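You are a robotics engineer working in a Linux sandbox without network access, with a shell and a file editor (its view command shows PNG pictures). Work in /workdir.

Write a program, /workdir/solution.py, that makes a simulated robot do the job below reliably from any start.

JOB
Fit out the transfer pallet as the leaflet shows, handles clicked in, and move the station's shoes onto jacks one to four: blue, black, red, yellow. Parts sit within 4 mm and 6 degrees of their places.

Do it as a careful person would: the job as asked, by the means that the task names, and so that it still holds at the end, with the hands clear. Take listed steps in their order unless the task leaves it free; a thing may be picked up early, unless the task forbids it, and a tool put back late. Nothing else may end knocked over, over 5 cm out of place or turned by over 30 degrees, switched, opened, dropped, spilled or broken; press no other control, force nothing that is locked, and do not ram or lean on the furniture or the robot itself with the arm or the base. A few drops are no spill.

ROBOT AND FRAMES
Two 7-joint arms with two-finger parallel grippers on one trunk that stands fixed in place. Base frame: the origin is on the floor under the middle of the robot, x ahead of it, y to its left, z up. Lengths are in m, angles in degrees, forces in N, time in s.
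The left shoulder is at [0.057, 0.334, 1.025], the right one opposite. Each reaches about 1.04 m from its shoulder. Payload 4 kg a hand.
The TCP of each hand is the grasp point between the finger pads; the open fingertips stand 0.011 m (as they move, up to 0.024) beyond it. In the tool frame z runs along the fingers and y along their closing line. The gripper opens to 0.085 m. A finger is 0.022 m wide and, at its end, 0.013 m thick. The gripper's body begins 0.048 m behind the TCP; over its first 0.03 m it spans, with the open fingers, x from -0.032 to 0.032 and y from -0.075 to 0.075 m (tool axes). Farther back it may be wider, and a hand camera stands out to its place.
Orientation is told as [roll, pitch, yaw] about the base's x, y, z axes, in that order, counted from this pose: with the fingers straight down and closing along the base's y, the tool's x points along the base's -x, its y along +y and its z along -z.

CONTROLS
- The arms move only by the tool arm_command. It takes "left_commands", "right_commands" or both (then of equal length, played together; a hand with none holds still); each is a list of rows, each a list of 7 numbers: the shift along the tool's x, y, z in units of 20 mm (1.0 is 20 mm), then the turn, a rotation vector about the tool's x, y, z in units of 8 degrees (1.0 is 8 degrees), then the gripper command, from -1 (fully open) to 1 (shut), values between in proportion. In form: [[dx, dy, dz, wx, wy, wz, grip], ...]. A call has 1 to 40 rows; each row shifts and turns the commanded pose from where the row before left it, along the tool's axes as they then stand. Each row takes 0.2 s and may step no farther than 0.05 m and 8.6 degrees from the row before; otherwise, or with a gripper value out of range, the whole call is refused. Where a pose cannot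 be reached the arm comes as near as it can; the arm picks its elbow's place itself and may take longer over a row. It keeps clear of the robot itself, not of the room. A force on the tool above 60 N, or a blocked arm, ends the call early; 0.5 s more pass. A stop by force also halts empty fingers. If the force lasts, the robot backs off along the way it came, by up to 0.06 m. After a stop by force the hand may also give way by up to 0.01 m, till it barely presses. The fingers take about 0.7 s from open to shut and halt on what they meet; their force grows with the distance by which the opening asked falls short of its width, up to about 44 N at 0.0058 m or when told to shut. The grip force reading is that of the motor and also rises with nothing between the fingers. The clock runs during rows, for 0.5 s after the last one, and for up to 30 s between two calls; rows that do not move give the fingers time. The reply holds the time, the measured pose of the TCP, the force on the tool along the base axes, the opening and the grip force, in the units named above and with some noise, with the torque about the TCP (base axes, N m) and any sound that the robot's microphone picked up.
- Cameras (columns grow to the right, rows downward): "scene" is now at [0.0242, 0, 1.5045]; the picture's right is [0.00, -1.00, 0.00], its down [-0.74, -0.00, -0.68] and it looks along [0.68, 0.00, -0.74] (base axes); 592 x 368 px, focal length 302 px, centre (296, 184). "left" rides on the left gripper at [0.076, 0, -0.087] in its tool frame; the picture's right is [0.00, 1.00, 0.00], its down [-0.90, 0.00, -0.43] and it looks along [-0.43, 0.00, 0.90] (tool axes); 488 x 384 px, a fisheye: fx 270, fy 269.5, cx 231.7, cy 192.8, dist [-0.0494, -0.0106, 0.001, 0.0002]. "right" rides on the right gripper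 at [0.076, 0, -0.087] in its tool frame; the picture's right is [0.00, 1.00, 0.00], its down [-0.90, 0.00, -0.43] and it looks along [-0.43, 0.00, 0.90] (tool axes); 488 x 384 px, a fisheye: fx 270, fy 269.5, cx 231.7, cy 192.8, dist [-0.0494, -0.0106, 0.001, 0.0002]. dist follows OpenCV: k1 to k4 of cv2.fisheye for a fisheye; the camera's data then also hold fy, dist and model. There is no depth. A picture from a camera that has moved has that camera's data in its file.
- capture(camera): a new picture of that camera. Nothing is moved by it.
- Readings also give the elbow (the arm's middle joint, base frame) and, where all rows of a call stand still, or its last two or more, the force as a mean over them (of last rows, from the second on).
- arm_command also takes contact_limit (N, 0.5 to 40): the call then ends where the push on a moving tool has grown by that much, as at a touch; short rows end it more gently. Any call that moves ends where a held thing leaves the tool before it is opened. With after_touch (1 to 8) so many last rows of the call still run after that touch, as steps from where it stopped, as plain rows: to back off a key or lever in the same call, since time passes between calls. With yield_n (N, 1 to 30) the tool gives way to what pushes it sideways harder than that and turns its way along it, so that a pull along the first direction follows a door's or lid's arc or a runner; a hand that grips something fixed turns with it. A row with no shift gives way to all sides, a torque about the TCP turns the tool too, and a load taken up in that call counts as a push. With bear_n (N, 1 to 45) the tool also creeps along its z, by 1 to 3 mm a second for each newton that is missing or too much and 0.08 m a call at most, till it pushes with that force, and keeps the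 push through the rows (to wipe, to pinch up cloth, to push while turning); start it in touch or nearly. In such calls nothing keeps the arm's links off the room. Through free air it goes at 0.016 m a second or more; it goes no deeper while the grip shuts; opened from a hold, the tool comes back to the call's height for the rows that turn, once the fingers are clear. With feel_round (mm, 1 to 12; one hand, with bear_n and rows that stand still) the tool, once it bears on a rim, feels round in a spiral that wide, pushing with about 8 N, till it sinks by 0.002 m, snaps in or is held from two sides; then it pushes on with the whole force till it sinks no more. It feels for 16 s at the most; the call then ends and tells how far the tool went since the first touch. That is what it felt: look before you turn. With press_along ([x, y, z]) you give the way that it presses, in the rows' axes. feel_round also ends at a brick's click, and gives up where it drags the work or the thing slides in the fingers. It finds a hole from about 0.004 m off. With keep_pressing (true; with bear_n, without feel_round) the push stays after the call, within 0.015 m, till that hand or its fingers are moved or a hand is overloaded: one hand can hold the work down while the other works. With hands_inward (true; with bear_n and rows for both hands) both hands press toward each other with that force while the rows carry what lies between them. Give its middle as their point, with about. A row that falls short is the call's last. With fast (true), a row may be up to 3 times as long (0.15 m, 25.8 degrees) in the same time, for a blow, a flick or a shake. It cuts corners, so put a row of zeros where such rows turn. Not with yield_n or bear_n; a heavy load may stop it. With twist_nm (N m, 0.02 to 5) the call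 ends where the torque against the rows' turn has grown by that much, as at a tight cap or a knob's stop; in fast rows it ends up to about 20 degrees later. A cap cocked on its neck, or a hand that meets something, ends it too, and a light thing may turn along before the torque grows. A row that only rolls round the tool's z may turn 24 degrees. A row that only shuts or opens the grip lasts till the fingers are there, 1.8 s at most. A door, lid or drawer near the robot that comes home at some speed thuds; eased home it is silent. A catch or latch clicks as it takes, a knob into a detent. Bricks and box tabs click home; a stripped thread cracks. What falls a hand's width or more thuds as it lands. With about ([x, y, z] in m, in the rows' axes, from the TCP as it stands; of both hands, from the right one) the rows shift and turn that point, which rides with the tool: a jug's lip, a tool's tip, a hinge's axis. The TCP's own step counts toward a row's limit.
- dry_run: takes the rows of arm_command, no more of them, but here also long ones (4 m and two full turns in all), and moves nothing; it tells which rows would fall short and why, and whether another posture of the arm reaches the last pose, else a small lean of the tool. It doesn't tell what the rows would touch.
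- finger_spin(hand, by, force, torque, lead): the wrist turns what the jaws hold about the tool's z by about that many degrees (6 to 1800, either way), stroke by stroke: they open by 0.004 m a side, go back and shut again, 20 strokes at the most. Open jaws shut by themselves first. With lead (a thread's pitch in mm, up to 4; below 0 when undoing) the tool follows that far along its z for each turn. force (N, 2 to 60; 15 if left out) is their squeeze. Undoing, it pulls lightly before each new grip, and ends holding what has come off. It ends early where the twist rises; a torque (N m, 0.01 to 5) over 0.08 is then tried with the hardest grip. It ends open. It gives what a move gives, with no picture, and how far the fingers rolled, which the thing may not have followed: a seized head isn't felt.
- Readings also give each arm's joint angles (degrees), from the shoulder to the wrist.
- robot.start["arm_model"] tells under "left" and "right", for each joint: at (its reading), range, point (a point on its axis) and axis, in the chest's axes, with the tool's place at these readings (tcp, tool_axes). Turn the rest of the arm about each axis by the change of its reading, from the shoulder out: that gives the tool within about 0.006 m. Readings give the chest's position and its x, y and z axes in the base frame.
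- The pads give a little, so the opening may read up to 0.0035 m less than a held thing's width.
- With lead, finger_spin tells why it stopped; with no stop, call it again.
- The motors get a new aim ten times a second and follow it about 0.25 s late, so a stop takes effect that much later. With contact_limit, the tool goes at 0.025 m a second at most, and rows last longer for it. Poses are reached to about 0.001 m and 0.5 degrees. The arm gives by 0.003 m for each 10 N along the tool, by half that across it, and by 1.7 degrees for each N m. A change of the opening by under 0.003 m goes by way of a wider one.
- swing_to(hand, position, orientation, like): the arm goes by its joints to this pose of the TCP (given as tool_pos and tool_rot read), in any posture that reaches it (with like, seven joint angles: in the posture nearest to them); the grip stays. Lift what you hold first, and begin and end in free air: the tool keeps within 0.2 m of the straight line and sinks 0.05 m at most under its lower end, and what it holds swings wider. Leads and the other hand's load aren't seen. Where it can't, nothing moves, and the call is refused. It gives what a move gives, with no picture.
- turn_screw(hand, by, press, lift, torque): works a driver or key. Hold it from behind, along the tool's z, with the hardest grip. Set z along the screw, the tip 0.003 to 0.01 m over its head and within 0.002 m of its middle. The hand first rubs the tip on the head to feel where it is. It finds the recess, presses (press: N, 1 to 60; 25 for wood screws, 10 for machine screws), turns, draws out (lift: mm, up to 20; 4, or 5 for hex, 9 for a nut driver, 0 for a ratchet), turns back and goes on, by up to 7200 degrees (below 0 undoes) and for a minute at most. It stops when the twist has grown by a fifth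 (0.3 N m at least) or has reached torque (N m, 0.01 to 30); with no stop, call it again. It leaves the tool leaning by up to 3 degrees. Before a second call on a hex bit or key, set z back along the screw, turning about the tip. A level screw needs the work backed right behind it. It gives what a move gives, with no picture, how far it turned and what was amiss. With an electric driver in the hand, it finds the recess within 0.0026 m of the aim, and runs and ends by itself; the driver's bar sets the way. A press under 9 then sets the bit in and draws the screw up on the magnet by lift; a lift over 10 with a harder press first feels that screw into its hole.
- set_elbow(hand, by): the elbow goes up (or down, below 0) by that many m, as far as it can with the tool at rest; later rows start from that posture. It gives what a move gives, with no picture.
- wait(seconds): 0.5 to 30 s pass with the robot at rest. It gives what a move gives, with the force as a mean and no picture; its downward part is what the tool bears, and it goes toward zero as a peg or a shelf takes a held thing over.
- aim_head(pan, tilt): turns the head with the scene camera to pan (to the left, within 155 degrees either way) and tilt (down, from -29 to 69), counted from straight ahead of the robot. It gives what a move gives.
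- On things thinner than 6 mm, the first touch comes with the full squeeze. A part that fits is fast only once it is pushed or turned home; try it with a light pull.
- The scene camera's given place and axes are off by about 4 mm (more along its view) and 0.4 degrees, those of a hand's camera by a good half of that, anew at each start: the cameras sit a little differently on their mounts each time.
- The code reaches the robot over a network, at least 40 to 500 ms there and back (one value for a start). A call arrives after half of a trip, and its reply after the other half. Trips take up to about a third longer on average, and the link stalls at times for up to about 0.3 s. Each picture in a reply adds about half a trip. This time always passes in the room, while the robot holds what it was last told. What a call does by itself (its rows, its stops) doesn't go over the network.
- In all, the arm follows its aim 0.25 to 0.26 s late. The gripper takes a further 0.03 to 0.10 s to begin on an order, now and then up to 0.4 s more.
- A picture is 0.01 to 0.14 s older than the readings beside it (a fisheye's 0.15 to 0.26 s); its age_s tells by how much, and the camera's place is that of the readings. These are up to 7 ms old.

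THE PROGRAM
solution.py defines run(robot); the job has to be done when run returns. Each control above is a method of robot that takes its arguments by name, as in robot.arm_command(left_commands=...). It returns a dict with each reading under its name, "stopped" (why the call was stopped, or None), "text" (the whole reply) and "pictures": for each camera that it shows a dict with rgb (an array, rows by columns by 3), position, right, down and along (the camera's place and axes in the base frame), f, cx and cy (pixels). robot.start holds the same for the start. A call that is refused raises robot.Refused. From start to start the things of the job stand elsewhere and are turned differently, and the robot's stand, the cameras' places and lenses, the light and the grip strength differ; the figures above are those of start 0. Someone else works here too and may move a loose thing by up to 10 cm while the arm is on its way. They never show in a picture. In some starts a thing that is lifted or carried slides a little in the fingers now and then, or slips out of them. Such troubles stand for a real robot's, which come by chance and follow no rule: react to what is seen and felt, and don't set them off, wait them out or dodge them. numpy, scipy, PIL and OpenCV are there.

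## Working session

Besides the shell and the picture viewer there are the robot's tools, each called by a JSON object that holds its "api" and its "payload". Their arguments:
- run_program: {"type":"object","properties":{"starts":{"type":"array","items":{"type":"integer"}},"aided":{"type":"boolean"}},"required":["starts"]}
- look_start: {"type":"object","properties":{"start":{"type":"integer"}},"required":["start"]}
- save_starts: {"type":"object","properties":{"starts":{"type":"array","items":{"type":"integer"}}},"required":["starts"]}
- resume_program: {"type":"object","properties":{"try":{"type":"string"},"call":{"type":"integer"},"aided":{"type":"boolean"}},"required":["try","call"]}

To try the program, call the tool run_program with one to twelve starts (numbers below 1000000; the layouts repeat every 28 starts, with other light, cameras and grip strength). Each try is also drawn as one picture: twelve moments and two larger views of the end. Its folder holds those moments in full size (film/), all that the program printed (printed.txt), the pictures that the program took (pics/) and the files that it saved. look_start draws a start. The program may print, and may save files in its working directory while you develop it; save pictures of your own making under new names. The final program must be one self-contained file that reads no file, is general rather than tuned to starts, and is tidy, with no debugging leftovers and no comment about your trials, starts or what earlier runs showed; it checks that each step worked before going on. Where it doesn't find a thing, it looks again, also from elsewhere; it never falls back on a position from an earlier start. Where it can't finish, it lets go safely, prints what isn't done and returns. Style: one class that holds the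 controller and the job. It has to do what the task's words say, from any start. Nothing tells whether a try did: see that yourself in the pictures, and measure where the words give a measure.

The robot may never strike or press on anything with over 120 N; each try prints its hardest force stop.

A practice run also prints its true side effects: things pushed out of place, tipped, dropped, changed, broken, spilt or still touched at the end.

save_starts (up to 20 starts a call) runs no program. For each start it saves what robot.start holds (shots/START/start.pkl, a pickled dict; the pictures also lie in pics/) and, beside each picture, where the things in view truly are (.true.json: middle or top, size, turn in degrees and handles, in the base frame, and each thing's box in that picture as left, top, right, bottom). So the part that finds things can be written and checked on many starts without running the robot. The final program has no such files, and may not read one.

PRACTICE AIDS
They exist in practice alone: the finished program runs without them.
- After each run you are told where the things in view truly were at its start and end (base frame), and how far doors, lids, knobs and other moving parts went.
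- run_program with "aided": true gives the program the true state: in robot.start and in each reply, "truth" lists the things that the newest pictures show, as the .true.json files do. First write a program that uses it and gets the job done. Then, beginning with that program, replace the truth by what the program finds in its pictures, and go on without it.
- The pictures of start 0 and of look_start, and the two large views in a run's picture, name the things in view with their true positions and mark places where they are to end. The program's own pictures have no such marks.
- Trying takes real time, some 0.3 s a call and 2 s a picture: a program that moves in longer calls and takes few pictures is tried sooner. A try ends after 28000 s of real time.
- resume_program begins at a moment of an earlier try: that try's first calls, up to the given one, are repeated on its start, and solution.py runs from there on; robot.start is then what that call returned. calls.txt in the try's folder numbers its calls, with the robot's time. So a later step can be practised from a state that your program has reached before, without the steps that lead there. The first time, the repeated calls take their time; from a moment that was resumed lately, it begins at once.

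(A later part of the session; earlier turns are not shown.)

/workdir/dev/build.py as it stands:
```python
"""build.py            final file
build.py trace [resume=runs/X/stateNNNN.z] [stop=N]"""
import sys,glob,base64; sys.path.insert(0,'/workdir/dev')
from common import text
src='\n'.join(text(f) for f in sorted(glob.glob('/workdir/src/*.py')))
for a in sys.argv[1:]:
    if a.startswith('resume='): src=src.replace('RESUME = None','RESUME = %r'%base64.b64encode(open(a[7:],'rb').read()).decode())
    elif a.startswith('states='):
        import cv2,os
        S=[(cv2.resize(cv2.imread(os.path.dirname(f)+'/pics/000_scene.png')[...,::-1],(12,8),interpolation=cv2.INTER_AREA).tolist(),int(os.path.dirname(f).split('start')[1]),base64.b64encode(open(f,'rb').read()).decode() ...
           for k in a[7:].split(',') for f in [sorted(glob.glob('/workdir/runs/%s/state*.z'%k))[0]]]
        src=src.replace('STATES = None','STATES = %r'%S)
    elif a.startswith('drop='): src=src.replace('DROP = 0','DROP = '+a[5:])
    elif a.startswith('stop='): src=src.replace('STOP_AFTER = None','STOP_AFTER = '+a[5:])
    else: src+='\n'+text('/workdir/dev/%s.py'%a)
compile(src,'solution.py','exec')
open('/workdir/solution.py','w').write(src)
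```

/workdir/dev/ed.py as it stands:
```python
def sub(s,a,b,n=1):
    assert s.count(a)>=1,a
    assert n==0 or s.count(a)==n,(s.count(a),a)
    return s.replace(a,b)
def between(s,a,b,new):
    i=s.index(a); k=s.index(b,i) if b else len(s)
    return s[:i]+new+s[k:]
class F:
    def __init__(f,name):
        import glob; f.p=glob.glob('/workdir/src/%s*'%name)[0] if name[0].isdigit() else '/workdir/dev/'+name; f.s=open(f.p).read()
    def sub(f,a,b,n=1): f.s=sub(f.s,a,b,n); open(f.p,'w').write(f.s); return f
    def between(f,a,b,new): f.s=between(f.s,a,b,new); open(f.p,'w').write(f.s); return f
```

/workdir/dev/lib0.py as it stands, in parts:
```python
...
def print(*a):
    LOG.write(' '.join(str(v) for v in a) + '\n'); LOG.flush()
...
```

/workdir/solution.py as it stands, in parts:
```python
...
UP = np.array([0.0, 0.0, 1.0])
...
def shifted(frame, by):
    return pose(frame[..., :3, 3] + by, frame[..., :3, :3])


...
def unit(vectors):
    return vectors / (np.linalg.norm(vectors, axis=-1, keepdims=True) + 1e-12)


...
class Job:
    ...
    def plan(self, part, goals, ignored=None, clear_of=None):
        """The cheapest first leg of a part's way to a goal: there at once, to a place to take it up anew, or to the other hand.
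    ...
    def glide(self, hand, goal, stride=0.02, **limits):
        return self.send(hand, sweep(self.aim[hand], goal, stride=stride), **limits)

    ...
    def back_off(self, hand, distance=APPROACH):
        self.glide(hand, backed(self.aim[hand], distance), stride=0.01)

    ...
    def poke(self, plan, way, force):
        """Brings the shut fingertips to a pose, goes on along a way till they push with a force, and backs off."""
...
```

```bash
cd /workdir; cat src/40_arm.py src/45_grips.py; cat dev/common.py; wc dev/shoe_table.txt; head -c 1200 dev/shoe_table.txt
```

```text
# ---------------------------------------------------------------- the arms

HANDS = ('left', 'right')
OTHER = {'left': 'right', 'right': 'left'}
SIDE = {'left': 1, 'right': -1}
FINGERS_DOWN = np.diag([-1.0, 1.0, -1.0])       # the tool's axes when its orientation reads zero
UPPER_ARM, FOREARM, WRIST, REACH = 0.4208, 0.3143, 0.310, 0.718


def shoulder(hand):
    return np.array([0.059, 0.334 * SIDE[hand], 1.025])


def angle_about(axis, a, b):
    return np.degrees(np.arctan2((np.cross(a, b) * axis).sum(axis=-1), (a * b).sum(axis=-1)))


def posture(hand, tools):
    """With the elbow up: the wrist's distance from the shoulder, and its roll, bend and twist in degrees."""
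    pointer = tools[..., :3, 2]
    out = tools[..., :3, 3] - WRIST * pointer - shoulder(hand)
    distance = np.linalg.norm(out, axis=-1, keepdims=True)
    side = unit(np.cross(UP, out))
    along = (distance ** 2 + UPPER_ARM ** 2 - FOREARM ** 2) / (2 * distance)
    elbow = along * unit(out) + np.sqrt(np.maximum(UPPER_ARM ** 2 - along ** 2, 0)) * np.cross(unit(out), side)
    forearm = unit(out - elbow)
    hinge = unit(np.cross(forearm, pointer))
    return (distance[..., 0], angle_about(forearm, side, hinge), angle_about(hinge, forearm, pointer),
            angle_about(pointer, hinge, -tools[..., :3, 1]))


def strain(hand, tools):
    """How awkward tool poses are for an arm; infinite where it cannot take them."""
    distance, roll, bend, twist = posture(hand, tools)
    cost = (ramp(distance, 0.66, REACH) ** 2 + ramp(distance, 0.45, 0.3) + ramp(bend, 90, 110) + ramp(bend, 30, 10)
            + ramp(np.abs(roll), 60, 120) + (twist / 160) ** 2)
    able = (distance < REACH) & (distance > 0.3) & (bend < 110) & (bend > 10) & (np.abs(roll) < 120) & (np.abs(twist) < 160)
    return np.where(able, cost, np.inf)


def within_reach(hand, tool):
    """The pose, drawn level toward the shoulder if it lies too far out."""
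    out = tool[:3, 3] - WRIST * tool[:3, 2] - shoulder(hand)
    excess = np.linalg.norm(out[:2]) - np.sqrt(max((REACH + 0.004) ** 2 - out[2] ** 2, 0))
    return shifted(tool, -max(excess, 0) * unit(out * (1, 1, 0)))


def sweep(start, goal, extra=0.0, stride=0.035):
    """Poses a row apart along a straight line; the tool's z takes its shortest arc, extra adds whole turns about it."""
    axis = unit(np.cross(start[:3, 2], goal[:3, 2]))
    swing = axis * np.arccos(np.clip(start[:3, 2] @ goal[:3, 2], -1, 1))
    twist = angle_about(goal[:3, 2], spin(swing) @ start[:3, 0], goal[:3, 0]) + extra
    count = 1 + int(max(apart(start, goal)[0] / stride, np.hypot(np.degrees(np.linalg.norm(swing)), twist) / min(7.5, 800 * stride)))
    shares = np.arange(1, count + 1) / count
    return pose(start[:3, 3] + shares[:, None] * (goal - start)[:3, 3],
                spin(shares[:, None] * swing) @ start[:3, :3] @ turn('z', shares * twist))


def through(*stops, stride=0.035):
    """Poses a row apart from the first stop, which is left out, through all others."""
    return np.concatenate([sweep(start, goal, stride=stride) for start, goal in zip(stops, stops[1:])])


def course(hand, start, goal, twist, stride):
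    """The way between two tool poses that suits the arm best, given the wrist's twist now: straight, or by an easy pose."""
    def trouble(path):
        distance, roll, bend, twists = posture(hand, path[1:])
        twists = np.abs(np.unwrap(np.r_[twist, twists], period=360)[1:])
        return len(path) + 1e5 * (twists[-1] > 180) + 10 * (ramp(distance, 0.34, 0.28) + ramp(bend, 105, 120) + ramp(bend, 15, 0)
                                                            + ramp(np.abs(roll), 115, 150) + 10 * ramp(twists, 163, 200)).sum()

    def onward(path, stop):
        return min((np.r_[path, sweep(path[-1], stop, extra, stride)] for extra in (0, -360, 360)), key=trouble)

    middle = (start[:3, 3] + goal[:3, 3]) / 2
    easy = [pose(middle, pointing(tilt, bearing(hand, middle), share * twist + (1 - share) * posture(hand, goal)[3]))
            for tilt, share in product((15, 40), (0.2, 0.5, 0.8))]
    return min((onward(path, goal) for path in (start[None], *(onward(start[None], stop) for stop in easy))), key=trouble)


def bearing(hand, point):
    return np.degrees(np.arctan2(point[1] - shoulder(hand)[1], point[0] - shoulder(hand)[0]))


def home(hand):
    """Out to the side, clear of the other arm and of the head's view."""
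    return pose((0.5, 0.62 * SIDE[hand], 1.02), pointing(20, 30 * SIDE[hand]))


def looking_at(point, rotation, distance):
    """The tool pose that has the point a little above the middle of its camera's picture, clear of the fingers."""
    return pose(point, rotation) @ inverse(pose(carry(CAMERA, (0, -0.08 * distance, distance))))


def vantages(hand, point, distance, floor, seed):
    """Tool poses above a floor that look at a point from all sorts of sides, the easiest first."""
    chance = np.random.default_rng(seed)
    rotations = pointing(chance.uniform(5, 70, 600), bearing(hand, point) + chance.uniform(-80, 80, 600), chance.uniform(-100, 100, 600))
    tools = looking_at(point, rotations, distance)
    lowest = carry(tools, hand_shape(85).skin)[..., 2].min(axis=1)
    tools = shifted(tools, (tools @ CAMERA)[:, :3, 2] * (np.maximum(floor - lowest, 0) / (tools @ CAMERA)[:, 2, 2])[:, None])
    effort = strain(hand, tools) + 8 * np.linalg.norm(tools[:, :3, 3] - point, axis=1)
    return tools[np.argsort(effort)[:np.isfinite(effort).sum()]]


def unlike(hand, tools, count):
    """So many tool poses that differ as much as may be, in the order of the wrist's twist."""
    chosen = tools[thinned(np.c_[2 * (tools @ CAMERA)[:, :3, 2], tools[:, :3, 1]], count)] if len(tools) else tools
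    return chosen[np.argsort(posture(hand, chosen)[3])]

# ---------------------------------------------------------------- grips

# Where a part may be pinched: a point (mm), the axis along which the fingers close, and a cost for that place.
SITES = {
    'handle': [((0, 0, 53.5), 'y', 0), ((-22, 0, 53.5), 'y', 1), ((22, 0, 53.5), 'y', 1),
               ((-18, 0, 53.5), 'z', 0.3), ((18, 0, 53.5), 'z', 0.3), ((-40, 0, 20), 'x', 1.5), ((40, 0, 20), 'x', 1.5)],
    'post': [((0, 0, 47), 'y', 0), ((0, 0, 44.5), 'x', 0.6), ((0, 0, 18), 'y', 0.3), ((0, 0, 18), 'x', 0.4)],
    'rest': [((0, 0, 84), 'x', 0), ((0, 0, 92), 'y', 0.2), ((0, 0, 62), 'x', 0.2), ((0, 0, 62), 'y', 0.2),
             ((0, 0, 25), 'x', 0.4), ((0, 0, 25), 'y', 0.4)],
    'shoe': [*(((x, 0, 65), closing, 0.6 * (closing == 'aslant')) for x in (-6, -18, -30) for closing in ('waist', 'aslant')),
             ((-92, 0, 73), 'y', 0), ((-14, 0, 14), 'y', 1.0), ((-96, 2, 68), 'z', 0)]}
CLOSING = {'x': turn('z', 90), 'y': np.eye(3), 'z': turn('x', 90), 'waist': turn('z', 3.5), 'aslant': turn('ZX', 3.5, 7)}
SHOE_SAG = ((-120, -95, -75, -58, -46, -34, -26, -18, -8, 10),      # the x (mm) at which the pads touch a shoe, and the cost of
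            (6.0, 4.0, 3.5, 6.0, 1.0, 0.0, 0.0, 0.5, 2.5, 6.0))     # the sagging or squeezing out that comes of it
DEPTHS = ((18, 0), (10, 0.1), (3, 0.5), (-3, 1.0))      # fingertips beyond the site (mm), and the cost of so shallow a grip
SLACKS = ((0.026, 0), (0.016, 0.2), (0.010, 0.6), (0.006, 0.7))     # opening beyond the part's width, and the cost of so little
APPROACH = 0.07
DETOUR, HAND_OVER, LAST_RESORT = 3.0, 3.5, 40.0        # what it costs to set a part down, to pass it on, and to see no way on
FIELD_CORNER, FIELD_CELL, FIELD_SIZE = np.array([-0.092, 0.0, -0.40], np.float32), 0.002, (114, 56, 230)


@lru_cache(maxsize=None)
def hand_field(opening):
    """Distances (mm) from the space that the hand sweeps on its way in, over a grid on one side of the tool frame.
    They count less toward the wrist, whose place is less exact than that of the fingers."""
    grid = FIELD_CORNER + np.moveaxis(np.indices(FIELD_SIZE, np.float32), 0, -1) * np.float32(FIELD_CELL)
    field = np.full(FIELD_SIZE, 25, np.float32)
    for frame, half in zip(*hand_blocks(opening)):
        extent = np.abs(frame[:3, :3]) @ half + 0.045
        low, high = (((frame[:3, 3] + side * extent - FIELD_CORNER) / FIELD_CELL).astype(int).clip(0) for side in (-1, 1))
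        near = tuple(map(slice, low, high + 1))
        outside = np.maximum(np.abs(carry(inverse(frame), grid[near])) - half, 0)
        field[near] = np.minimum(field[near], np.linalg.norm(outside, axis=-1) / MM - 20 * ramp(grid[near][..., 2], -0.07, -0.28))
    cells = 2 * round(APPROACH / FIELD_CELL / 2)
    field = minimum_filter1d(field, cells + 1, axis=2, mode='nearest', origin=-cells // 2)
    field[:, :, 0] = 25
    return field.clip(0).round().astype(np.uint8)


def whole(opening):
    """An opening in mm, rounded to one of a few steps."""
    return np.minimum(4 * np.round(np.asarray(opening) / MM / 4), WIDEST / MM).astype(int)


def room(tools, openings, points):
    """For each tool pose and opening, the least distance (m) between the points and the hand on its way in."""
    gaps = np.zeros(len(tools))
    for k, (frame, opening) in enumerate(zip(inverse(tools).astype(np.float32), whole(openings))):
        local = carry(frame, points)
        local[:, 1] = np.abs(local[:, 1])
        cells = ((local - FIELD_CORNER) / np.float32(FIELD_CELL) + 0.5).astype(np.int32)
        gaps[k] = hand_field(opening).take(np.ravel_multi_index(cells.T, FIELD_SIZE, mode='clip')).min(initial=25) * MM
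    return gaps


def intrusion(shape, frames, points):
    """For each pose of a part, how deep (m) the deepest of some points lies in it."""
    local = carry(inverse(frames), points)
    boxed = (np.abs(local - shape.middle) < np.ptp(shape.vertices, axis=0) / 2).all(axis=-1)
    nearest, depths = shape.tree.query(local[boxed])[1], np.zeros(boxed.shape)
    depths[boxed] = ((shape.skin[nearest] - local[boxed]) * shape.skin_normals[nearest]).sum(axis=1)
    return depths.max(axis=-1, initial=0)


def pinched(shape, tips):
    """Width and middle of what lies between the pads when the fingertips are at a pose, and how much of it (square mm)
    lies flat on a pad; none counts if the two contacts are so far aslant that it would twist out."""
    points, facing = carry(inverse(tips), shape.skin), shape.skin_normals @ tips[:3, 1]
    between = (np.abs(points[:, 0]) < 0.011) & (points[:, 2] < 0) & (points[:, 2] > -0.036) & (np.abs(points[:, 1]) < 0.042)
    if between.sum() < 6:
        return 0.0, np.zeros(3), 0
    low, high = points[between, 1].min(), points[between, 1].max()
    one, other = between & (points[:, 1] < low + 0.002), between & (points[:, 1] > high - 0.002)
    opposed = np.linalg.norm(points[one, None, ::2] - points[other, ::2], axis=2).min() < 0.003 + 0.25 * (high - low)
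    middle = (points[one].mean(axis=0) + points[other].mean(axis=0)) / 2 * (1, 0, 1) + (0, (high + low) / 2, 0)
    return high - low, middle, opposed * min((facing[one] < -0.88).sum(), (facing[other] > 0.88).sum()) * shape.grain ** 2


def rough_sites(kind, shape):
    """Places all over a part, for when it lies so that none of the usual ones is free."""
    points = [shape.skin[np.linalg.norm(shape.skin - seed, axis=1) < 0.025].mean(axis=0) for seed in shape.skin[thinned(shape.skin, 14)]]
    closings = [*(CLOSING[axis] for axis in 'xyz'), *(turn('x', roll) for roll in (30, 60, 120, 150) if kind == 'shoe')]
    return [(point, closing, np.linalg.norm(point - shape.skin.mean(axis=0)) / 0.025) for point, closing in product(points, closings)]


@lru_cache(maxsize=None)
def grips_of(kind, rough=False):
    """All ways to hold a part: the tool's pose in the part's frame, the width held, and a cost."""
    shape = shape_of('leather' if kind == 'shoe' else kind)
    sites = [(np.multiply(point, MM), CLOSING[axis], cost) for point, axis, cost in SITES[kind]]
    sites += rough_sites(kind, shape) if rough else []
    angles, skews = (range(0, 360, 24), (0, -12, 12)) if rough else (range(0, 360, 10 if kind == 'shoe' else 15), (0,))
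    frames, widths, costs = [], [], []
    for (point, closing, cost), angle, skew, (depth, shallow) in product(sites, angles, skews, DEPTHS[rough:]):
        tips = pose(point, closing @ turn('YX', angle, skew)) @ pose((0, 0, depth * MM))
        if point[0] < -0.06 and abs(tips[0, 2]) > 0.72:       # taken end on, a shoe's tapering toe squeezes out
            continue
        width, middle, touching = pinched(shape, tips)
        tool = tips @ pose((0, middle[1], -fingertip(width)))
        if kind == 'shoe':
            cost += np.interp(carry(tips, middle)[0] / MM, *SHOE_SAG) + 1.5 * ramp(abs(tips[0, 2]), 0.5, 0.15) + (depth < 0)
        if touching > 20 and width < 0.072 and room(tool[None], [width + 0.012], shape.skin)[0] >= 0.003:
            frames += [tool, tool @ pose(rotation=turn('z', 180))]
            widths += [width] * 2
            costs += [cost + shallow + abs(skew) / 5 + 0.8 * ramp(touching, 160, 20)] * 2
    return SimpleNamespace(frames=np.array(frames), widths=np.array(widths), costs=np.array(costs), margin=0.002 if rough else 0.004)


def rate(grips, frame, obstacles, bench, wanted=True, release=False):
    """What it costs each hand to grip a part that rests at a pose, or to release it there, and the best opening for each grip."""
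    tools, margin = frame @ grips.frames, min(grips.margin, 0.002) if release else grips.margin
    costs = np.array([strain(hand, tools) for hand in HANDS]) + 0.25 * (np.degrees(np.arccos(-tools[:, 2, 2].clip(-1, 1))) / 45) ** 2
    usable = np.flatnonzero((np.isfinite(costs) & wanted).any(axis=0))
    lowest = np.array([carry(tools[k], hand_shape(whole(grips.widths[k]).item()).skin)[:, 2].min() for k in usable]) - bench
    usable, lowest = usable[lowest > grips.margin - 0.003], lowest[lowest > grips.margin - 0.003]
    obstacles = obstacles[np.linalg.norm(obstacles - frame[:3, 3], axis=1) < 0.32]
    crowding, openings = np.full(len(tools), np.inf), np.zeros(len(tools))
    for slack, price in SLACKS[:3 + release]:
        todo = crowding[usable] > price + 0.1
        opening = whole(grips.widths[usable[todo]] + slack) * MM
        gaps = room(tools[usable[todo]], opening, obstacles)
        cost = np.where(gaps >= margin, price + 3 * ramp(gaps, 0.014, 0.002) ** 2 + 0.5 * ramp(lowest[todo], 0.005, 0), np.inf)
        better = cost < crowding[usable[todo]]
        crowding[usable[todo][better]], openings[usable[todo][better]] = cost[better], opening[better]
    return costs + crowding, openings


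def alike(frames, frame, distance=0.012, degrees=20):
    return ((np.linalg.norm(frames[..., :3, 3] - frame[:3, 3], axis=-1) < distance)
            & ((frames[..., :3, :3] * frame[:3, :3]).sum(axis=(-1, -2)) > 1 + 2 * np.cos(np.radians(degrees))))


def varied(grips, costs, count=70):
    """Indices of the cheapest grips, leaving out those much like a cheaper one."""
    left, chosen = np.argsort(costs)[:np.isfinite(costs).sum()], []
    while len(left) and len(chosen) < count:
        chosen.append(left[0])
        left = left[~alike(grips.frames[left], grips.frames[left[0]])]
    return np.array(chosen, int)


def reaching_over(hand, tools):
    """How awkward tool poses are for an arm that has to keep to its own side of the other."""
    own_side = -SIDE[hand] * tools[..., 1, 2]
    return np.where(own_side > 0.15, strain(hand, tools) + 2 * ramp(own_side, 0.6, 0.15) + 4 * ramp(tools[..., 2, 2], -0.3, 0.5), np.inf)


def meetings(giver, spots, spot_costs, given, given_costs, taken, taken_costs):
    """For some of the giving hand's grips, the cheapest way to pass a part on at one of some poses: what that and the other
    hand's grip cost, both grips' indices and the pose."""
    def gaps(moving, some, standing, one):
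        skin = carry(standing.frames[one], hand_shape(whole(standing.widths[one]).item()).skin)
        return room(moving.frames[some], moving.widths[some] + SLACKS[0][0], skin)

    gives, takes = varied(given, given_costs), varied(taken, taken_costs)
    if len(gives) and len(takes):
        gap = np.minimum([gaps(taken, takes, given, g) for g in gives], np.transpose([gaps(given, gives, taken, t) for t in takes]))
        pairs = np.where(gap > 0.005 + given.margin, 3 * ramp(gap, 0.025, 0.008), np.inf) + taken_costs[takes]
        tools = spots @ taken.frames[takes, None]
        taking = (reaching_over(OTHER[giver], tools) + reaching_over(OTHER[giver], shifted(backed(tools, APPROACH), UP * 0.02))) / 2
        for g, costs, giving in zip(gives, pairs, reaching_over(giver, spots @ given.frames[gives, None])):
            totals = costs[:, None] + (HAND_OVER + spot_costs + 0.5 * giving) + 0.5 * taking
            t, spot = np.unravel_index(totals.argmin(), totals.shape)
            yield totals[t, spot], g, takes[t], spots[spot]
import sys,glob,pickle,os,json,time
def text(f):
    s=open(f).read()
    if '@@SHOE@@' in s: s=s.replace('@@SHOE@@',open('/workdir/dev/shoe_table.txt').read().rstrip())
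    return s
def srcs(*names):
    g=sys._getframe(1).f_globals
    src='\n'.join(text(f) for f in sorted(glob.glob('/workdir/src/*.py')) if not names or any(n in f for n in names))
    open('/tmp/all.py','w').write(src); exec(compile(src,'/tmp/all.py','exec'),g)
    exec(compile(open('/workdir/dev/draw.py').read(),'draw.py','exec'),g)
def load(f): return pickle.load(open(f,'rb'))
  18  361 2235 dev/shoe_table.txt
    [-148.3, 7.8, 75.5, 9.8, 75, 11.1, 68.7, 11.3, 63.6, 10.9, 60, 9.7, 59.5, 6.7, 4.7, 3.7, 4.1, 4.9, 5.8],
    [-145.6, 7.7, 77.8, 16.8, 76.4, 18.1, 69.8, 18, 62.6, 15.7, 56.8, 12.3, 56.1, 6.9, -2.2, -3.5, -2.5, 0.5, 3.3],
    [-139.5, 7.1, 80.3, 22.3, 78.2, 24.8, 70.8, 24.4, 61.6, 19.5, 53.8, 13.7, 53.9, 6.6, -8.5, -11.4, -9.5, -4.2, 0.7],
    [-130.9, 12.9, 82.7, 26.4, 80.5, 29.1, 72, 27.6, 61.7, 21.5, 53, 14.1, 52.5, -0.2, -13.6, -17.7, -14.4, -8.2, -1],
    [-118.6, 17.5, 84.7, 29.3, 82.8, 32.8, 74.1, 30.3, 61.5, 23, 52, 13.8, 51.5, -7.2, -19.3, -24.1, -20.2, -12.5, -3.1],
    [-104.1, 20, 85.9, 30.2, 84.5, 34.8, 75.2, 31.5, 61.5, 23.3, 52.2, 13.1, 50.8, -13.2, -23.5, -28.9, -24.8, -15.9, -5.6],
    [-89.7, 19.9, 85.7, 29.5, 84.6, 34.2, 74.8, 30.8, 60.2, 21.4, 50.5, 11.3, 48.9, -16.1, -25.8, -30.9, -27.3, -17.3, -6.9],
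    [-75.3, 18, 84.8, 27.1, 83.6, 31.4, 73.4, 27.6, 56.9, 19.2, 46, 10.1, 42.3, -16.7, -26, -30.6, -26.4, -17.4, -7.7],
    [-61.7, 13, 83.2, 21.7, 82.7, 25.9, 70.9, 23.1, 51.6, 15.8, 33.9, 8.9, 25.1, -14.6, -23.9, -28.7, -24.7, -16.3, -8.5],
    [-52.5, 9.3, 81.9, 16.8, 81.4, 21.4, 69.6, 19.6, 47.3, 12.8, 22.1, 10.3, 4, -12.4, -21.7, -26.5, -22.8, -14.2, -11.2
```

```bash
cd /workdir/dev; python3 - <<'E'
from ed import F
f=F('55')
f.sub("""            if self.reply['stopped']:
                self.glide(hand, shifted(self.aim[hand], 0.03 * UP), contact_limit=10)""",
"""            if self.reply['stopped'] and 'left the tool' not in self.reply['text']:
                self.glide(hand, shifted(self.aim[hand], 0.03 * UP), contact_limit=10)""")
f.sub('''        """Brings the shut fingertips to a pose, goes on along a way till they push with a force, and backs off."""
''','''        """Brings the shut fingertips to a pose, goes on along a way till they push with a force, and backs off; True if they got to its end."""
''')
f.sub("""        if self.glide(plan.hand, plan.tool, stride=0.005, contact_limit=5):
            self.glide(plan.hand, shifted(plan.tool, way), stride=0.004, contact_limit=force)
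            self.glide(plan.hand, shifted(self.aim[plan.hand], -0.006 * unit(way)))
        self.back_off(plan.hand)
""","""        if free := self.glide(plan.hand, plan.tool, stride=0.005, contact_limit=5):
            free = self.glide(plan.hand, shifted(plan.tool, way), stride=0.004, contact_limit=force)
            self.glide(plan.hand, shifted(self.aim[plan.hand], -0.006 * unit(way)))
        self.back_off(plan.hand)
        return free
""")
f.sub("""        \"\"\"Pushes a part along the bench, then looks where it has got to.\"\"\"
        part.pushes, part.slips = part.pushes + 1, min(part.slips, 1)
        self.poke(plan, plan.way, 8)
""","""        \"\"\"Pushes a part along the bench, then looks where it has got to; a push that is blocked counts twice.\"\"\"
        part.pushes, part.slips = part.pushes + 1, min(part.slips, 1)
        part.pushes += not self.poke(plan, plan.way, 8)
""")
E
cd /workdir; python3 dev/build.py; wc solution.py; python3 -m pyflakes solution.py 2>&1 | head; python3 - <<'E'
import ast,re
src=open('/workdir/solution.py').read()
t=ast.parse(src)
names=[]
for n in t.body:
    if isinstance(n,(ast.FunctionDef,ast.ClassDef)):
        names.append(n.name)
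        if isinstance(n,ast.ClassDef): names+=[m.name for m in n.body if isinstance(m,ast.FunctionDef)]
    elif isinstance(n,ast.Assign):
        names+=[x.id for tg in n.targets for x in ast.walk(tg) if isinstance(x,ast.Name)]
    elif isinstance(n,(ast.Import,ast.ImportFrom)):
        names+=[a.asname or a.name for a in n.names]
print([n for n in names if len(re.findall(r'\b'+n+r'\b',src))<2])
# unused locals / args
for f in ast.walk(t):
    if isinstance(f,ast.FunctionDef):
        st={x.id for x in ast.walk(f) if isinstance(x,ast.Name) and isinstance(x.ctx,ast.Store)}|{a.arg for a in f.args.args}
        ld={x.id for x in ast.walk(f) if isinstance(x,ast.Name) and isinstance(x.ctx,ast.Load)}
        u=st-ld-{'_','self'}
        if u: print(f.name,u)
print(max(len(l) for l in src.split('\n')), sum(len(l)>140 for l in src.split('\n')))
print(re.findall(r'open\(|pickle|truth|print\(',src))
E
```

```text
  2160  14664 123528 solution.py
python3.13: No module named pyflakes
['__init__']
158 34
['print(', 'print(', 'print(']
```

{"api": "run_program", "payload": {"starts": [232,233,234,235,236,237,238,239,240,241], "aided": false}}

```text
start 232: the program ran to its end; ended at 1647 s after 641 calls; force stops 0; side effects: none; picture: runs/029_start232/film.png
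truly, at the start (base frame, m): jack post middle [0.658, 0.315, 0.774], turned 144.0 degrees; toe rest middle [0.64, -0.071, 0.788], turned 103.0 degrees; jack post middle [0.639, 0.422, 0.774], turned -112.0 degrees; toe rest middle [0.637, -0.251, 0.788], turned -106.0 degrees; jack post middle [0.539, -0.051, 0.774], turned 164.0 degrees; toe rest middle [0.636, 0.097, 0.788], turned -9.0 degrees; jack post middle [0.539, 0.043, 0.774], turned 159.0 degrees; toe rest middle [0.655, -0.002, 0.788], turned 6.0 degrees; small lasted shoe middle [0.813, 0.433, 0.763], turned 167.0 degrees; small lasted shoe middle [0.545, 0.212, 0.772], turned -101.0 degrees; small lasted shoe middle [0.759, 0.143, 0.828], turned 180.0 degrees; small lasted shoe middle [0.759, 0.055, 0.828], turned 180.0 degrees; pallet handle middle [0.593, -0.255, 0.774], turned 0.0 degrees; pallet handle middle [0.593, -0.38, 0.774], turned 0.0 degrees; transfer pallet middle [0.76, -0.245, 0.752], turned -90.0 degrees
truly, at the end (base frame, m): toe rest middle [0.704, -0.289, 0.798], turned 90.0 degrees; toe rest middle [0.703, -0.377, 0.798], turned 90.0 degrees; jack post middle [0.818, -0.377, 0.784], turned 89.0 degrees; toe rest middle [0.701, -0.113, 0.798], turned 90.0 degrees; jack post middle [0.818, -0.289, 0.784], turned 89.0 degrees; toe rest middle [0.702, -0.201, 0.798], turned 91.0 degrees; small lasted shoe middle [0.759, -0.285, 0.841], turned 178.0 degrees; small lasted shoe middle [0.758, -0.111, 0.841], turned -180.0 degrees; small lasted shoe middle [0.759, -0.374, 0.841], turned 178.0 degrees; small lasted shoe middle [0.759, -0.198, 0.841], turned 178.0 degrees; pallet handle middle [0.76, -0.048, 0.781], turned 90.0 degrees; pallet handle middle [0.76, -0.442, 0.781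], turned 90.0 degrees; scrap tray middle [0.645, 0.9, 0.755], turned -90.0 degrees
Setback: the red has left the left hand
Setback: the red has left the left hand
Setback: the red has left the left hand
The pallet is fitted out.

start 233: the program ran to its end; ended at 1181 s after 605 calls; force stops 0; side effects: none; picture: runs/029_start233/film.png
truly, at the start (base frame, m): jack post middle [0.532, 0.337, 0.774], turned 170.0 degrees; toe rest middle [0.522, 0.029, 0.788], turned 129.0 degrees; jack post middle [0.558, 0.448, 0.774], turned 22.0 degrees; toe rest middle [0.712, 0.044, 0.788], turned 177.0 degrees; jack post middle [0.653, 0.47, 0.774], turned 62.0 degrees; toe rest middle [0.63, 0.078, 0.788], turned 33.0 degrees; jack post middle [0.549, 0.124, 0.774], turned -120.0 degrees; toe rest middle [0.546, -0.388, 0.788], turned -114.0 degrees; small lasted shoe middle [0.765, 0.501, 0.765], turned 1.0 degrees; small lasted shoe middle [0.759, 0.281, 0.828], turned 180.0 degrees; small lasted shoe middle [0.759, 0.193, 0.828], turned 180.0 degrees; small lasted shoe middle [0.759, 0.105, 0.828], turned 180.0 degrees; pallet handle middle [0.593, -0.205, 0.774], turned 0.0 degrees; pallet handle middle [0.593, -0.33, 0.774], turned 0.0 degrees
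truly, at the end (base frame, m): jack post middle [0.818, -0.239, 0.784], turned 90.0 degrees; toe rest middle [0.699, -0.239, 0.799], turned -90.0 degrees; toe rest middle [0.702, -0.151, 0.798], turned -91.0 degrees; jack post middle [0.818, -0.063, 0.784], turned 90.0 degrees; toe rest middle [0.702, -0.063, 0.798], turned 89.0 degrees; jack post middle [0.818, -0.327, 0.784], turned -90.0 degrees; toe rest middle [0.702, -0.326, 0.798], turned -90.0 degrees; small lasted shoe middle [0.759, -0.236, 0.84], turned 179.0 degrees; small lasted shoe middle [0.759, -0.061, 0.841], turned -180.0 degrees; small lasted shoe middle [0.759, -0.324, 0.841], turned 179.0 degrees; small lasted shoe middle [0.759, -0.148, 0.841], turned 179.0 degrees; pallet handle middle [0.76, 0.002, 0.781], turned 90.0 degrees; pallet handle middle [0.76, -0.392, 0.781], turned 90.0 degrees; scrap tray middle [0.645, 0.95, 0.755], turned -90.0 degrees
Setback: the red has slid in the fingers
The pallet is fitted out.

start 234: the program ran to its end; ended at 987 s after 482 calls; force stops 0; side effects: none; picture: runs/029_start234/film.png
truly, at the start (base frame, m): jack post middle [0.593, 0.3, 0.778], turned -90.0 degrees; toe rest middle [0.55, -0.043, 0.788], turned -53.0 degrees; jack post middle [0.642, 0.454, 0.774], turned 19.0 degrees; toe rest middle [0.635, -0.219, 0.788], turned -117.0 degrees; jack post middle [0.593, 0.16, 0.778], turned -90.0 degrees; toe rest middle [0.524, 0.137, 0.788], turned -180.0 degrees; jack post middle [0.593, 0.09, 0.778], turned -90.0 degrees; toe rest middle [0.575, -0.478, 0.788], turned -54.0 degrees; small lasted shoe middle [0.74, 0.449, 0.769], turned 52.0 degrees; small lasted shoe middle [0.759, 0.231, 0.828], turned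 180.0 degrees; small lasted shoe middle [0.759, 0.143, 0.828], turned 180.0 degrees; small lasted shoe middle [0.759, 0.055, 0.828], turned 180.0 degrees; pallet handle middle [0.593, -0.255, 0.774], turned 0.0 degrees; pallet handle middle [0.593, -0.38, 0.774], turned 0.0 degrees
truly, at the end (base frame, m): toe rest middle [0.702, -0.201, 0.798], turned 89.0 degrees; toe rest middle [0.703, -0.288, 0.798], turned -90.0 degrees; jack post middle [0.818, -0.289, 0.784], turned -91.0 degrees; toe rest middle [0.702, -0.113, 0.798], turned -90.0 degrees; jack post middle [0.817, -0.377, 0.784], turned -91.0 degrees; toe rest middle [0.702, -0.377, 0.798], turned -90.0 degrees; small lasted shoe middle [0.759, -0.286, 0.841], turned 179.0 degrees; small lasted shoe middle [0.759, -0.109, 0.841], turned 179.0 degrees; small lasted shoe middle [0.758, -0.372, 0.841], turned 177.0 degrees; small lasted shoe middle [0.759, -0.198, 0.841], turned 178.0 degrees; pallet handle middle [0.76, -0.048, 0.781], turned -90.0 degrees; pallet handle middle [0.76, -0.442, 0.781], turned 90.0 degrees; scrap tray middle [0.645, 0.9, 0.755], turned -90.0 degrees
Setback: the post has left the left hand
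The pallet is fitted out.

start 235: the program ran to its end; ended at 1133 s after 578 calls; force stops 0; side effects: none; picture: runs/029_start235/film.png
truly, at the start (base frame, m): jack post middle [0.551, 0.29, 0.774], turned 170.0 degrees; toe rest middle [0.631, 0.264, 0.788], turned 53.0 degrees; jack post middle [0.571, 0.415, 0.774], turned -57.0 degrees; toe rest middle [0.53, -0.272, 0.788], turned -142.0 degrees; jack post middle [0.738, 0.436, 0.774], turned 44.0 degrees; toe rest middle [0.633, 0.031, 0.788], turned 123.0 degrees; jack post middle [0.541, 0.018, 0.774], turned 18.0 degrees; toe rest middle [0.63, -0.304, 0.788], turned 17.0 degrees; small lasted shoe middle [0.759, 0.319, 0.828], turned 180.0 degrees; small lasted shoe middle [0.759, 0.231, 0.828], turned 180.0 degrees; small lasted shoe middle [0.759, 0.143, 0.828], turned 180.0 degrees; small lasted shoe middle [0.759, 0.055, 0.828], turned 180.0 degrees; pallet handle middle [0.593, -0.255, 0.774], turned 0.0 degrees; pallet handle middle [0.593, -0.38, 0.774], turned 0.0 degrees; transfer pallet middle [0.76, -0.245, 0.752], turned -90.0 degrees
truly, at the end (base frame, m): jack post middle [0.818, -0.376, 0.784], turned 90.0 degrees; toe rest middle [0.703, -0.113, 0.798], turned 90.0 degrees; toe rest middle [0.701, -0.201, 0.798], turned -90.0 degrees; jack post middle [0.818, -0.113, 0.784], turned 90.0 degrees; toe rest middle [0.702, -0.376, 0.798], turned -90.0 degrees; jack post middle [0.818, -0.289, 0.784], turned -91.0 degrees; toe rest middle [0.701, -0.289, 0.798], turned 90.0 degrees; small lasted shoe middle [0.759, -0.286, 0.841], turned 179.0 degrees; small lasted shoe middle [0.759, -0.111, 0.841], turned 179.0 degrees; small lasted shoe middle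 [0.759, -0.374, 0.841], turned 180.0 degrees; small lasted shoe middle [0.758, -0.199, 0.841], turned -180.0 degrees; pallet handle middle [0.76, -0.048, 0.781], turned 90.0 degrees; pallet handle middle [0.76, -0.442, 0.781], turned 90.0 degrees; scrap tray middle [0.645, 0.9, 0.755], turned -90.0 degrees
Setback: the post has left the right hand
Setback: the post has left the left hand
The pallet is fitted out.

start 236: the program ran to its end; ended at 943 s after 440 calls; force stops 0; side effects: none; picture: runs/029_start236/film.png
truly, at the start (base frame, m): jack post middle [0.657, 0.446, 0.774], turned -110.0 degrees; toe rest middle [0.56, -0.043, 0.788], turned 89.0 degrees; jack post middle [0.553, 0.237, 0.774], turned 27.0 degrees; toe rest middle [0.633, -0.108, 0.788], turned -85.0 degrees; jack post middle [0.593, 0.16, 0.778], turned -90.0 degrees; toe rest middle [0.64, -0.238, 0.788], turned -110.0 degrees; jack post middle [0.593, 0.09, 0.778], turned -90.0 degrees; toe rest middle [0.549, 0.01, 0.788], turned 59.0 degrees; small lasted shoe middle [0.759, 0.319, 0.828], turned 180.0 degrees; small lasted shoe middle [0.759, 0.231, 0.828], turned 180.0 degrees; small lasted shoe middle [0.759, 0.143, 0.828], turned 180.0 degrees; small lasted shoe middle [0.759, 0.055, 0.828], turned 180.0 degrees; pallet handle middle [0.593, -0.255, 0.774], turned 0.0 degrees; pallet handle middle [0.593, -0.38, 0.774], turned 0.0 degrees
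truly, at the end (base frame, m): jack post middle [0.818, -0.113, 0.784], turned -90.0 degrees; toe rest middle [0.702, -0.201, 0.798], turned 90.0 degrees; toe rest middle [0.701, -0.288, 0.798], turned -90.0 degrees; jack post middle [0.817, -0.289, 0.784], turned -90.0 degrees; toe rest middle [0.705, -0.376, 0.799], turned 90.0 degrees; jack post middle [0.818, -0.377, 0.784], turned -90.0 degrees; toe rest middle [0.701, -0.113, 0.798], turned -90.0 degrees; small lasted shoe middle [0.759, -0.288, 0.841], turned -179.0 degrees; small lasted shoe middle [0.759, -0.112, 0.841], turned -179.0 degrees; small lasted shoe middle [0.759, -0.374, 0.841], turned 180.0 degrees; small lasted shoe middle [0.759, -0.197, 0.841], turned 178.0 degrees; pallet handle middle [0.76, -0.048, 0.781], turned -90.0 degrees; pallet handle middle [0.76, -0.442, 0.781], turned 90.0 degrees; scrap tray middle [0.645, 0.9, 0.755], turned -90.0 degrees
The pallet is fitted out.

start 237: the program ran to its end; ended at 1923 s after 923 calls; force stops 0; side effects: none; picture: runs/029_start237/film.png
truly, at the start (base frame, m): jack post middle [0.57, 0.355, 0.774], turned -80.0 degrees; toe rest middle [0.631, -0.213, 0.788], turned -24.0 degrees; jack post middle [0.537, 0.238, 0.774], turned 22.0 degrees; toe rest middle [0.552, 0.051, 0.788], turned 63.0 degrees; jack post middle [0.593, 0.16, 0.778], turned -90.0 degrees; toe rest middle [0.527, -0.008, 0.788], turned 160.0 degrees; jack post middle [0.532, -0.234, 0.774], turned -180.0 degrees; toe rest middle [0.639, 0.054, 0.788], turned -72.0 degrees; small lasted shoe middle [0.735, 0.373, 0.771], turned -52.0 degrees; small lasted shoe middle [0.759, 0.231, 0.828], turned 180.0 degrees; small lasted shoe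 middle [0.759, 0.143, 0.828], turned 180.0 degrees; small lasted shoe middle [0.759, 0.055, 0.828], turned 180.0 degrees; pallet handle middle [0.593, -0.255, 0.774], turned 0.0 degrees; pallet handle middle [0.593, -0.38, 0.774], turned 0.0 degrees; transfer pallet middle [0.76, -0.245, 0.752], turned -90.0 degrees
truly, at the end (base frame, m): jack post middle [0.818, -0.113, 0.784], turned -91.0 degrees; toe rest middle [0.703, -0.377, 0.798], turned -90.0 degrees; jack post middle [0.818, -0.201, 0.784], turned -91.0 degrees; toe rest middle [0.703, -0.201, 0.798], turned -90.0 degrees; jack post middle [0.818, -0.289, 0.784], turned -90.0 degrees; toe rest middle [0.702, -0.289, 0.798], turned -90.0 degrees; jack post middle [0.818, -0.377, 0.784], turned 90.0 degrees; toe rest middle [0.703, -0.113, 0.798], turned -90.0 degrees; small lasted shoe middle [0.759, -0.288, 0.841], turned -180.0 degrees; small lasted shoe middle [0.759, -0.11, 0.841], turned 178.0 degrees; small lasted shoe middle [0.759, -0.373, 0.841], turned 178.0 degrees; small lasted shoe middle [0.759, -0.198, 0.841], turned 178.0 degrees; pallet handle middle [0.76, -0.048, 0.781], turned -90.0 degrees; pallet handle middle [0.76, -0.442, 0.781], turned 90.0 degrees; scrap tray middle [0.645, 0.9, 0.755], turned -90.0 degrees
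Setback: the rest has left the right hand
Setback: the red has left the left hand
Setback: the red has left the left hand
Setback: the red has slid in the fingers
The pallet is fitted out.

start 238: the program ran to its end; ended at 1971 s after 914 calls; force stops 0; side effects: none; picture: runs/029_start238/film.png
truly, at the start (base frame, m): jack post middle [0.593, 0.3, 0.778], turned -90.0 degrees; toe rest middle [0.543, -0.079, 0.788], turned -67.0 degrees; jack post middle [0.548, 0.228, 0.774], turned 51.0 degrees; toe rest middle [0.536, 0.003, 0.788], turned -82.0 degrees; jack post middle [0.593, 0.16, 0.778], turned -90.0 degrees; toe rest middle [0.552, -0.19, 0.788], turned -101.0 degrees; jack post middle [0.593, 0.09, 0.778], turned -90.0 degrees; toe rest middle [0.535, -0.322, 0.788], turned 165.0 degrees; small lasted shoe middle [0.617, 0.388, 0.772], turned -159.0 degrees; small lasted shoe middle [0.759, 0.231, 0.828], turned 180.0 degrees; small lasted shoe middle [0.759, 0.143, 0.828], turned 180.0 degrees; small lasted shoe middle [0.759, 0.055, 0.828], turned 180.0 degrees; pallet handle middle [0.593, -0.255, 0.774], turned 0.0 degrees; pallet handle middle [0.593, -0.38, 0.774], turned 0.0 degrees
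truly, at the end (base frame, m): jack post middle [0.818, -0.113, 0.784], turned -90.0 degrees; toe rest middle [0.702, -0.201, 0.798], turned 90.0 degrees; jack post middle [0.818, -0.201, 0.784], turned -90.0 degrees; toe rest middle [0.701, -0.113, 0.798], turned 90.0 degrees; jack post middle [0.818, -0.289, 0.784], turned -90.0 degrees; toe rest middle [0.702, -0.289, 0.798], turned -90.0 degrees; jack post middle [0.817, -0.378, 0.784], turned -90.0 degrees; toe rest middle [0.702, -0.377, 0.798], turned 92.0 degrees; small lasted shoe middle [0.759, -0.287, 0.841], turned -180.0 degrees; small lasted shoe middle [0.759, -0.11, 0.84], turned 178.0 degrees; small lasted shoe middle [0.758, -0.375, 0.841], turned 180.0 degrees; small lasted shoe middle [0.759, -0.199, 0.841], turned -180.0 degrees; pallet handle middle [0.76, -0.048, 0.781], turned -90.0 degrees; pallet handle middle [0.76, -0.442, 0.781], turned 90.0 degrees; scrap tray middle [0.645, 0.9, 0.755], turned -90.0 degrees
Setback: the black has left the left hand
Setback: the handle has left the right hand
Setback: the blue has slid in the fingers
Setback: the yellow has left the right hand
Setback: the yellow is stuck
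The pallet is fitted out.

start 239: the program ran to its end; ended at 1069 s after 564 calls; force stops 0; side effects: none; picture: runs/029_start239/film.png
truly, at the start (base frame, m): jack post middle [0.551, 0.275, 0.774], turned 26.0 degrees; toe rest middle [0.525, -0.004, 0.788], turned -157.0 degrees; jack post middle [0.554, 0.17, 0.774], turned -180.0 degrees; toe rest middle [0.542, -0.251, 0.788], turned -169.0 degrees; jack post middle [0.536, -0.092, 0.774], turned -15.0 degrees; toe rest middle [0.634, -0.226, 0.788], turned 89.0 degrees; jack post middle [0.63, 0.073, 0.774], turned -171.0 degrees; toe rest middle [0.552, -0.192, 0.788], turned 37.0 degrees; small lasted shoe middle [0.699, 0.381, 0.772], turned -177.0 degrees; small lasted shoe middle [0.759, 0.231, 0.828], turned 180.0 degrees; small lasted shoe middle [0.759, 0.143, 0.828], turned 180.0 degrees; small lasted shoe middle [0.759, 0.055, 0.828], turned 180.0 degrees; pallet handle middle [0.593, -0.255, 0.774], turned 0.0 degrees; pallet handle middle [0.593, -0.38, 0.774], turned 0.0 degrees; transfer pallet middle [0.76, -0.245, 0.752], turned -90.0 degrees
truly, at the end (base frame, m): jack post middle [0.818, -0.113, 0.784], turned 91.0 degrees; toe rest middle [0.701, -0.113, 0.798], turned -89.0 degrees; jack post middle [0.818, -0.2, 0.784], turned 90.0 degrees; toe rest middle [0.702, -0.377, 0.798], turned 90.0 degrees; jack post middle [0.818, -0.377, 0.784], turned -90.0 degrees; toe rest middle [0.702, -0.289, 0.798], turned -90.0 degrees; jack post middle [0.818, -0.288, 0.784], turned 90.0 degrees; toe rest middle [0.701, -0.201, 0.798], turned 90.0 degrees; small lasted shoe middle [0.759, -0.287, 0.841], turned 180.0 degrees; small lasted shoe middle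 [0.759, -0.111, 0.841], turned -180.0 degrees; small lasted shoe middle [0.759, -0.373, 0.841], turned 178.0 degrees; small lasted shoe middle [0.759, -0.198, 0.841], turned 179.0 degrees; pallet handle middle [0.76, -0.048, 0.781], turned -90.0 degrees; pallet handle middle [0.76, -0.442, 0.781], turned 90.0 degrees; scrap tray middle [0.645, 0.9, 0.755], turned -90.0 degrees
The pallet is fitted out.

start 240: the program ran to its end; ended at 1285 s after 596 calls; force stops 0; side effects: none; picture: runs/029_start240/film.png
truly, at the start (base frame, m): jack post middle [0.581, 0.438, 0.774], turned -156.0 degrees; toe rest middle [0.542, -0.281, 0.788], turned -16.0 degrees; jack post middle [0.554, 0.268, 0.774], turned -161.0 degrees; toe rest middle [0.638, -0.078, 0.788], turned -34.0 degrees; jack post middle [0.546, 0.055, 0.774], turned -13.0 degrees; toe rest middle [0.529, 0.165, 0.788], turned 88.0 degrees; jack post middle [0.634, 0.041, 0.774], turned -176.0 degrees; toe rest middle [0.536, -0.355, 0.788], turned -115.0 degrees; small lasted shoe middle [0.841, 0.435, 0.765], turned -63.0 degrees; small lasted shoe middle [0.759, 0.231, 0.828], turned 180.0 degrees; small lasted shoe middle [0.759, 0.143, 0.828], turned 180.0 degrees; small lasted shoe middle [0.759, 0.055, 0.828], turned 180.0 degrees; pallet handle middle [0.593, -0.255, 0.774], turned 0.0 degrees; pallet handle middle [0.593, -0.38, 0.774], turned 0.0 degrees; transfer pallet middle [0.76, -0.245, 0.752], turned -90.0 degrees
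truly, at the end (base frame, m): jack post middle [0.818, -0.113, 0.784], turned 89.0 degrees; toe rest middle [0.703, -0.289, 0.798], turned 89.0 degrees; toe rest middle [0.702, -0.201, 0.798], turned 89.0 degrees; jack post middle [0.818, -0.289, 0.784], turned -90.0 degrees; toe rest middle [0.702, -0.113, 0.798], turned 89.0 degrees; jack post middle [0.818, -0.377, 0.784], turned -90.0 degrees; toe rest middle [0.703, -0.376, 0.798], turned 90.0 degrees; small lasted shoe middle [0.759, -0.287, 0.841], turned 179.0 degrees; small lasted shoe middle [0.759, -0.109, 0.841], turned 178.0 degrees; small lasted shoe middle [0.759, -0.374, 0.841], turned 179.0 degrees; small lasted shoe middle [0.759, -0.198, 0.841], turned 179.0 degrees; pallet handle middle [0.76, -0.048, 0.781], turned 90.0 degrees; pallet handle middle [0.76, -0.442, 0.781], turned -90.0 degrees; scrap tray middle [0.645, 0.9, 0.755], turned -90.0 degrees
The pallet is fitted out.

start 241: the program ran to its end; ended at 952 s after 509 calls; force stops 0; side effects: none; picture: runs/029_start241/film.png
truly, at the start (base frame, m): jack post middle [0.593, 0.35, 0.778], turned -90.0 degrees; toe rest middle [0.634, 0.29, 0.788], turned -81.0 degrees; jack post middle [0.567, 0.433, 0.774], turned 48.0 degrees; toe rest middle [0.546, 0.07, 0.788], turned -10.0 degrees; jack post middle [0.593, 0.21, 0.778], turned -90.0 degrees; toe rest middle [0.542, -0.288, 0.788], turned 7.0 degrees; jack post middle [0.553, -0.051, 0.774], turned 160.0 degrees; toe rest middle [0.63, 0.012, 0.788], turned -173.0 degrees; small lasted shoe middle [0.759, 0.369, 0.828], turned 180.0 degrees; small lasted shoe middle [0.759, 0.281, 0.828], turned 180.0 degrees; small lasted shoe middle [0.759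, 0.193, 0.828], turned 180.0 degrees; small lasted shoe middle [0.759, 0.105, 0.828], turned 180.0 degrees; pallet handle middle [0.593, -0.205, 0.774], turned 0.0 degrees; pallet handle middle [0.593, -0.33, 0.774], turned 0.0 degrees
truly, at the end (base frame, m): toe rest middle [0.702, -0.063, 0.798], turned -90.0 degrees; jack post middle [0.818, -0.063, 0.784], turned 90.0 degrees; toe rest middle [0.703, -0.15, 0.798], turned 90.0 degrees; jack post middle [0.818, -0.239, 0.784], turned -90.0 degrees; toe rest middle [0.702, -0.326, 0.798], turned 90.0 degrees; jack post middle [0.818, -0.327, 0.784], turned 90.0 degrees; toe rest middle [0.703, -0.239, 0.798], turned -91.0 degrees; small lasted shoe middle [0.76, -0.237, 0.841], turned 180.0 degrees; small lasted shoe middle [0.759, -0.06, 0.841], turned 179.0 degrees; small lasted shoe middle [0.759, -0.324, 0.841], turned 179.0 degrees; small lasted shoe middle [0.759, -0.147, 0.841], turned 178.0 degrees; pallet handle middle [0.76, 0.002, 0.781], turned 90.0 degrees; pallet handle middle [0.76, -0.392, 0.781], turned -90.0 degrees; scrap tray middle [0.645, 0.95, 0.755], turned -90.0 degrees
The pallet is fitted out.
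```

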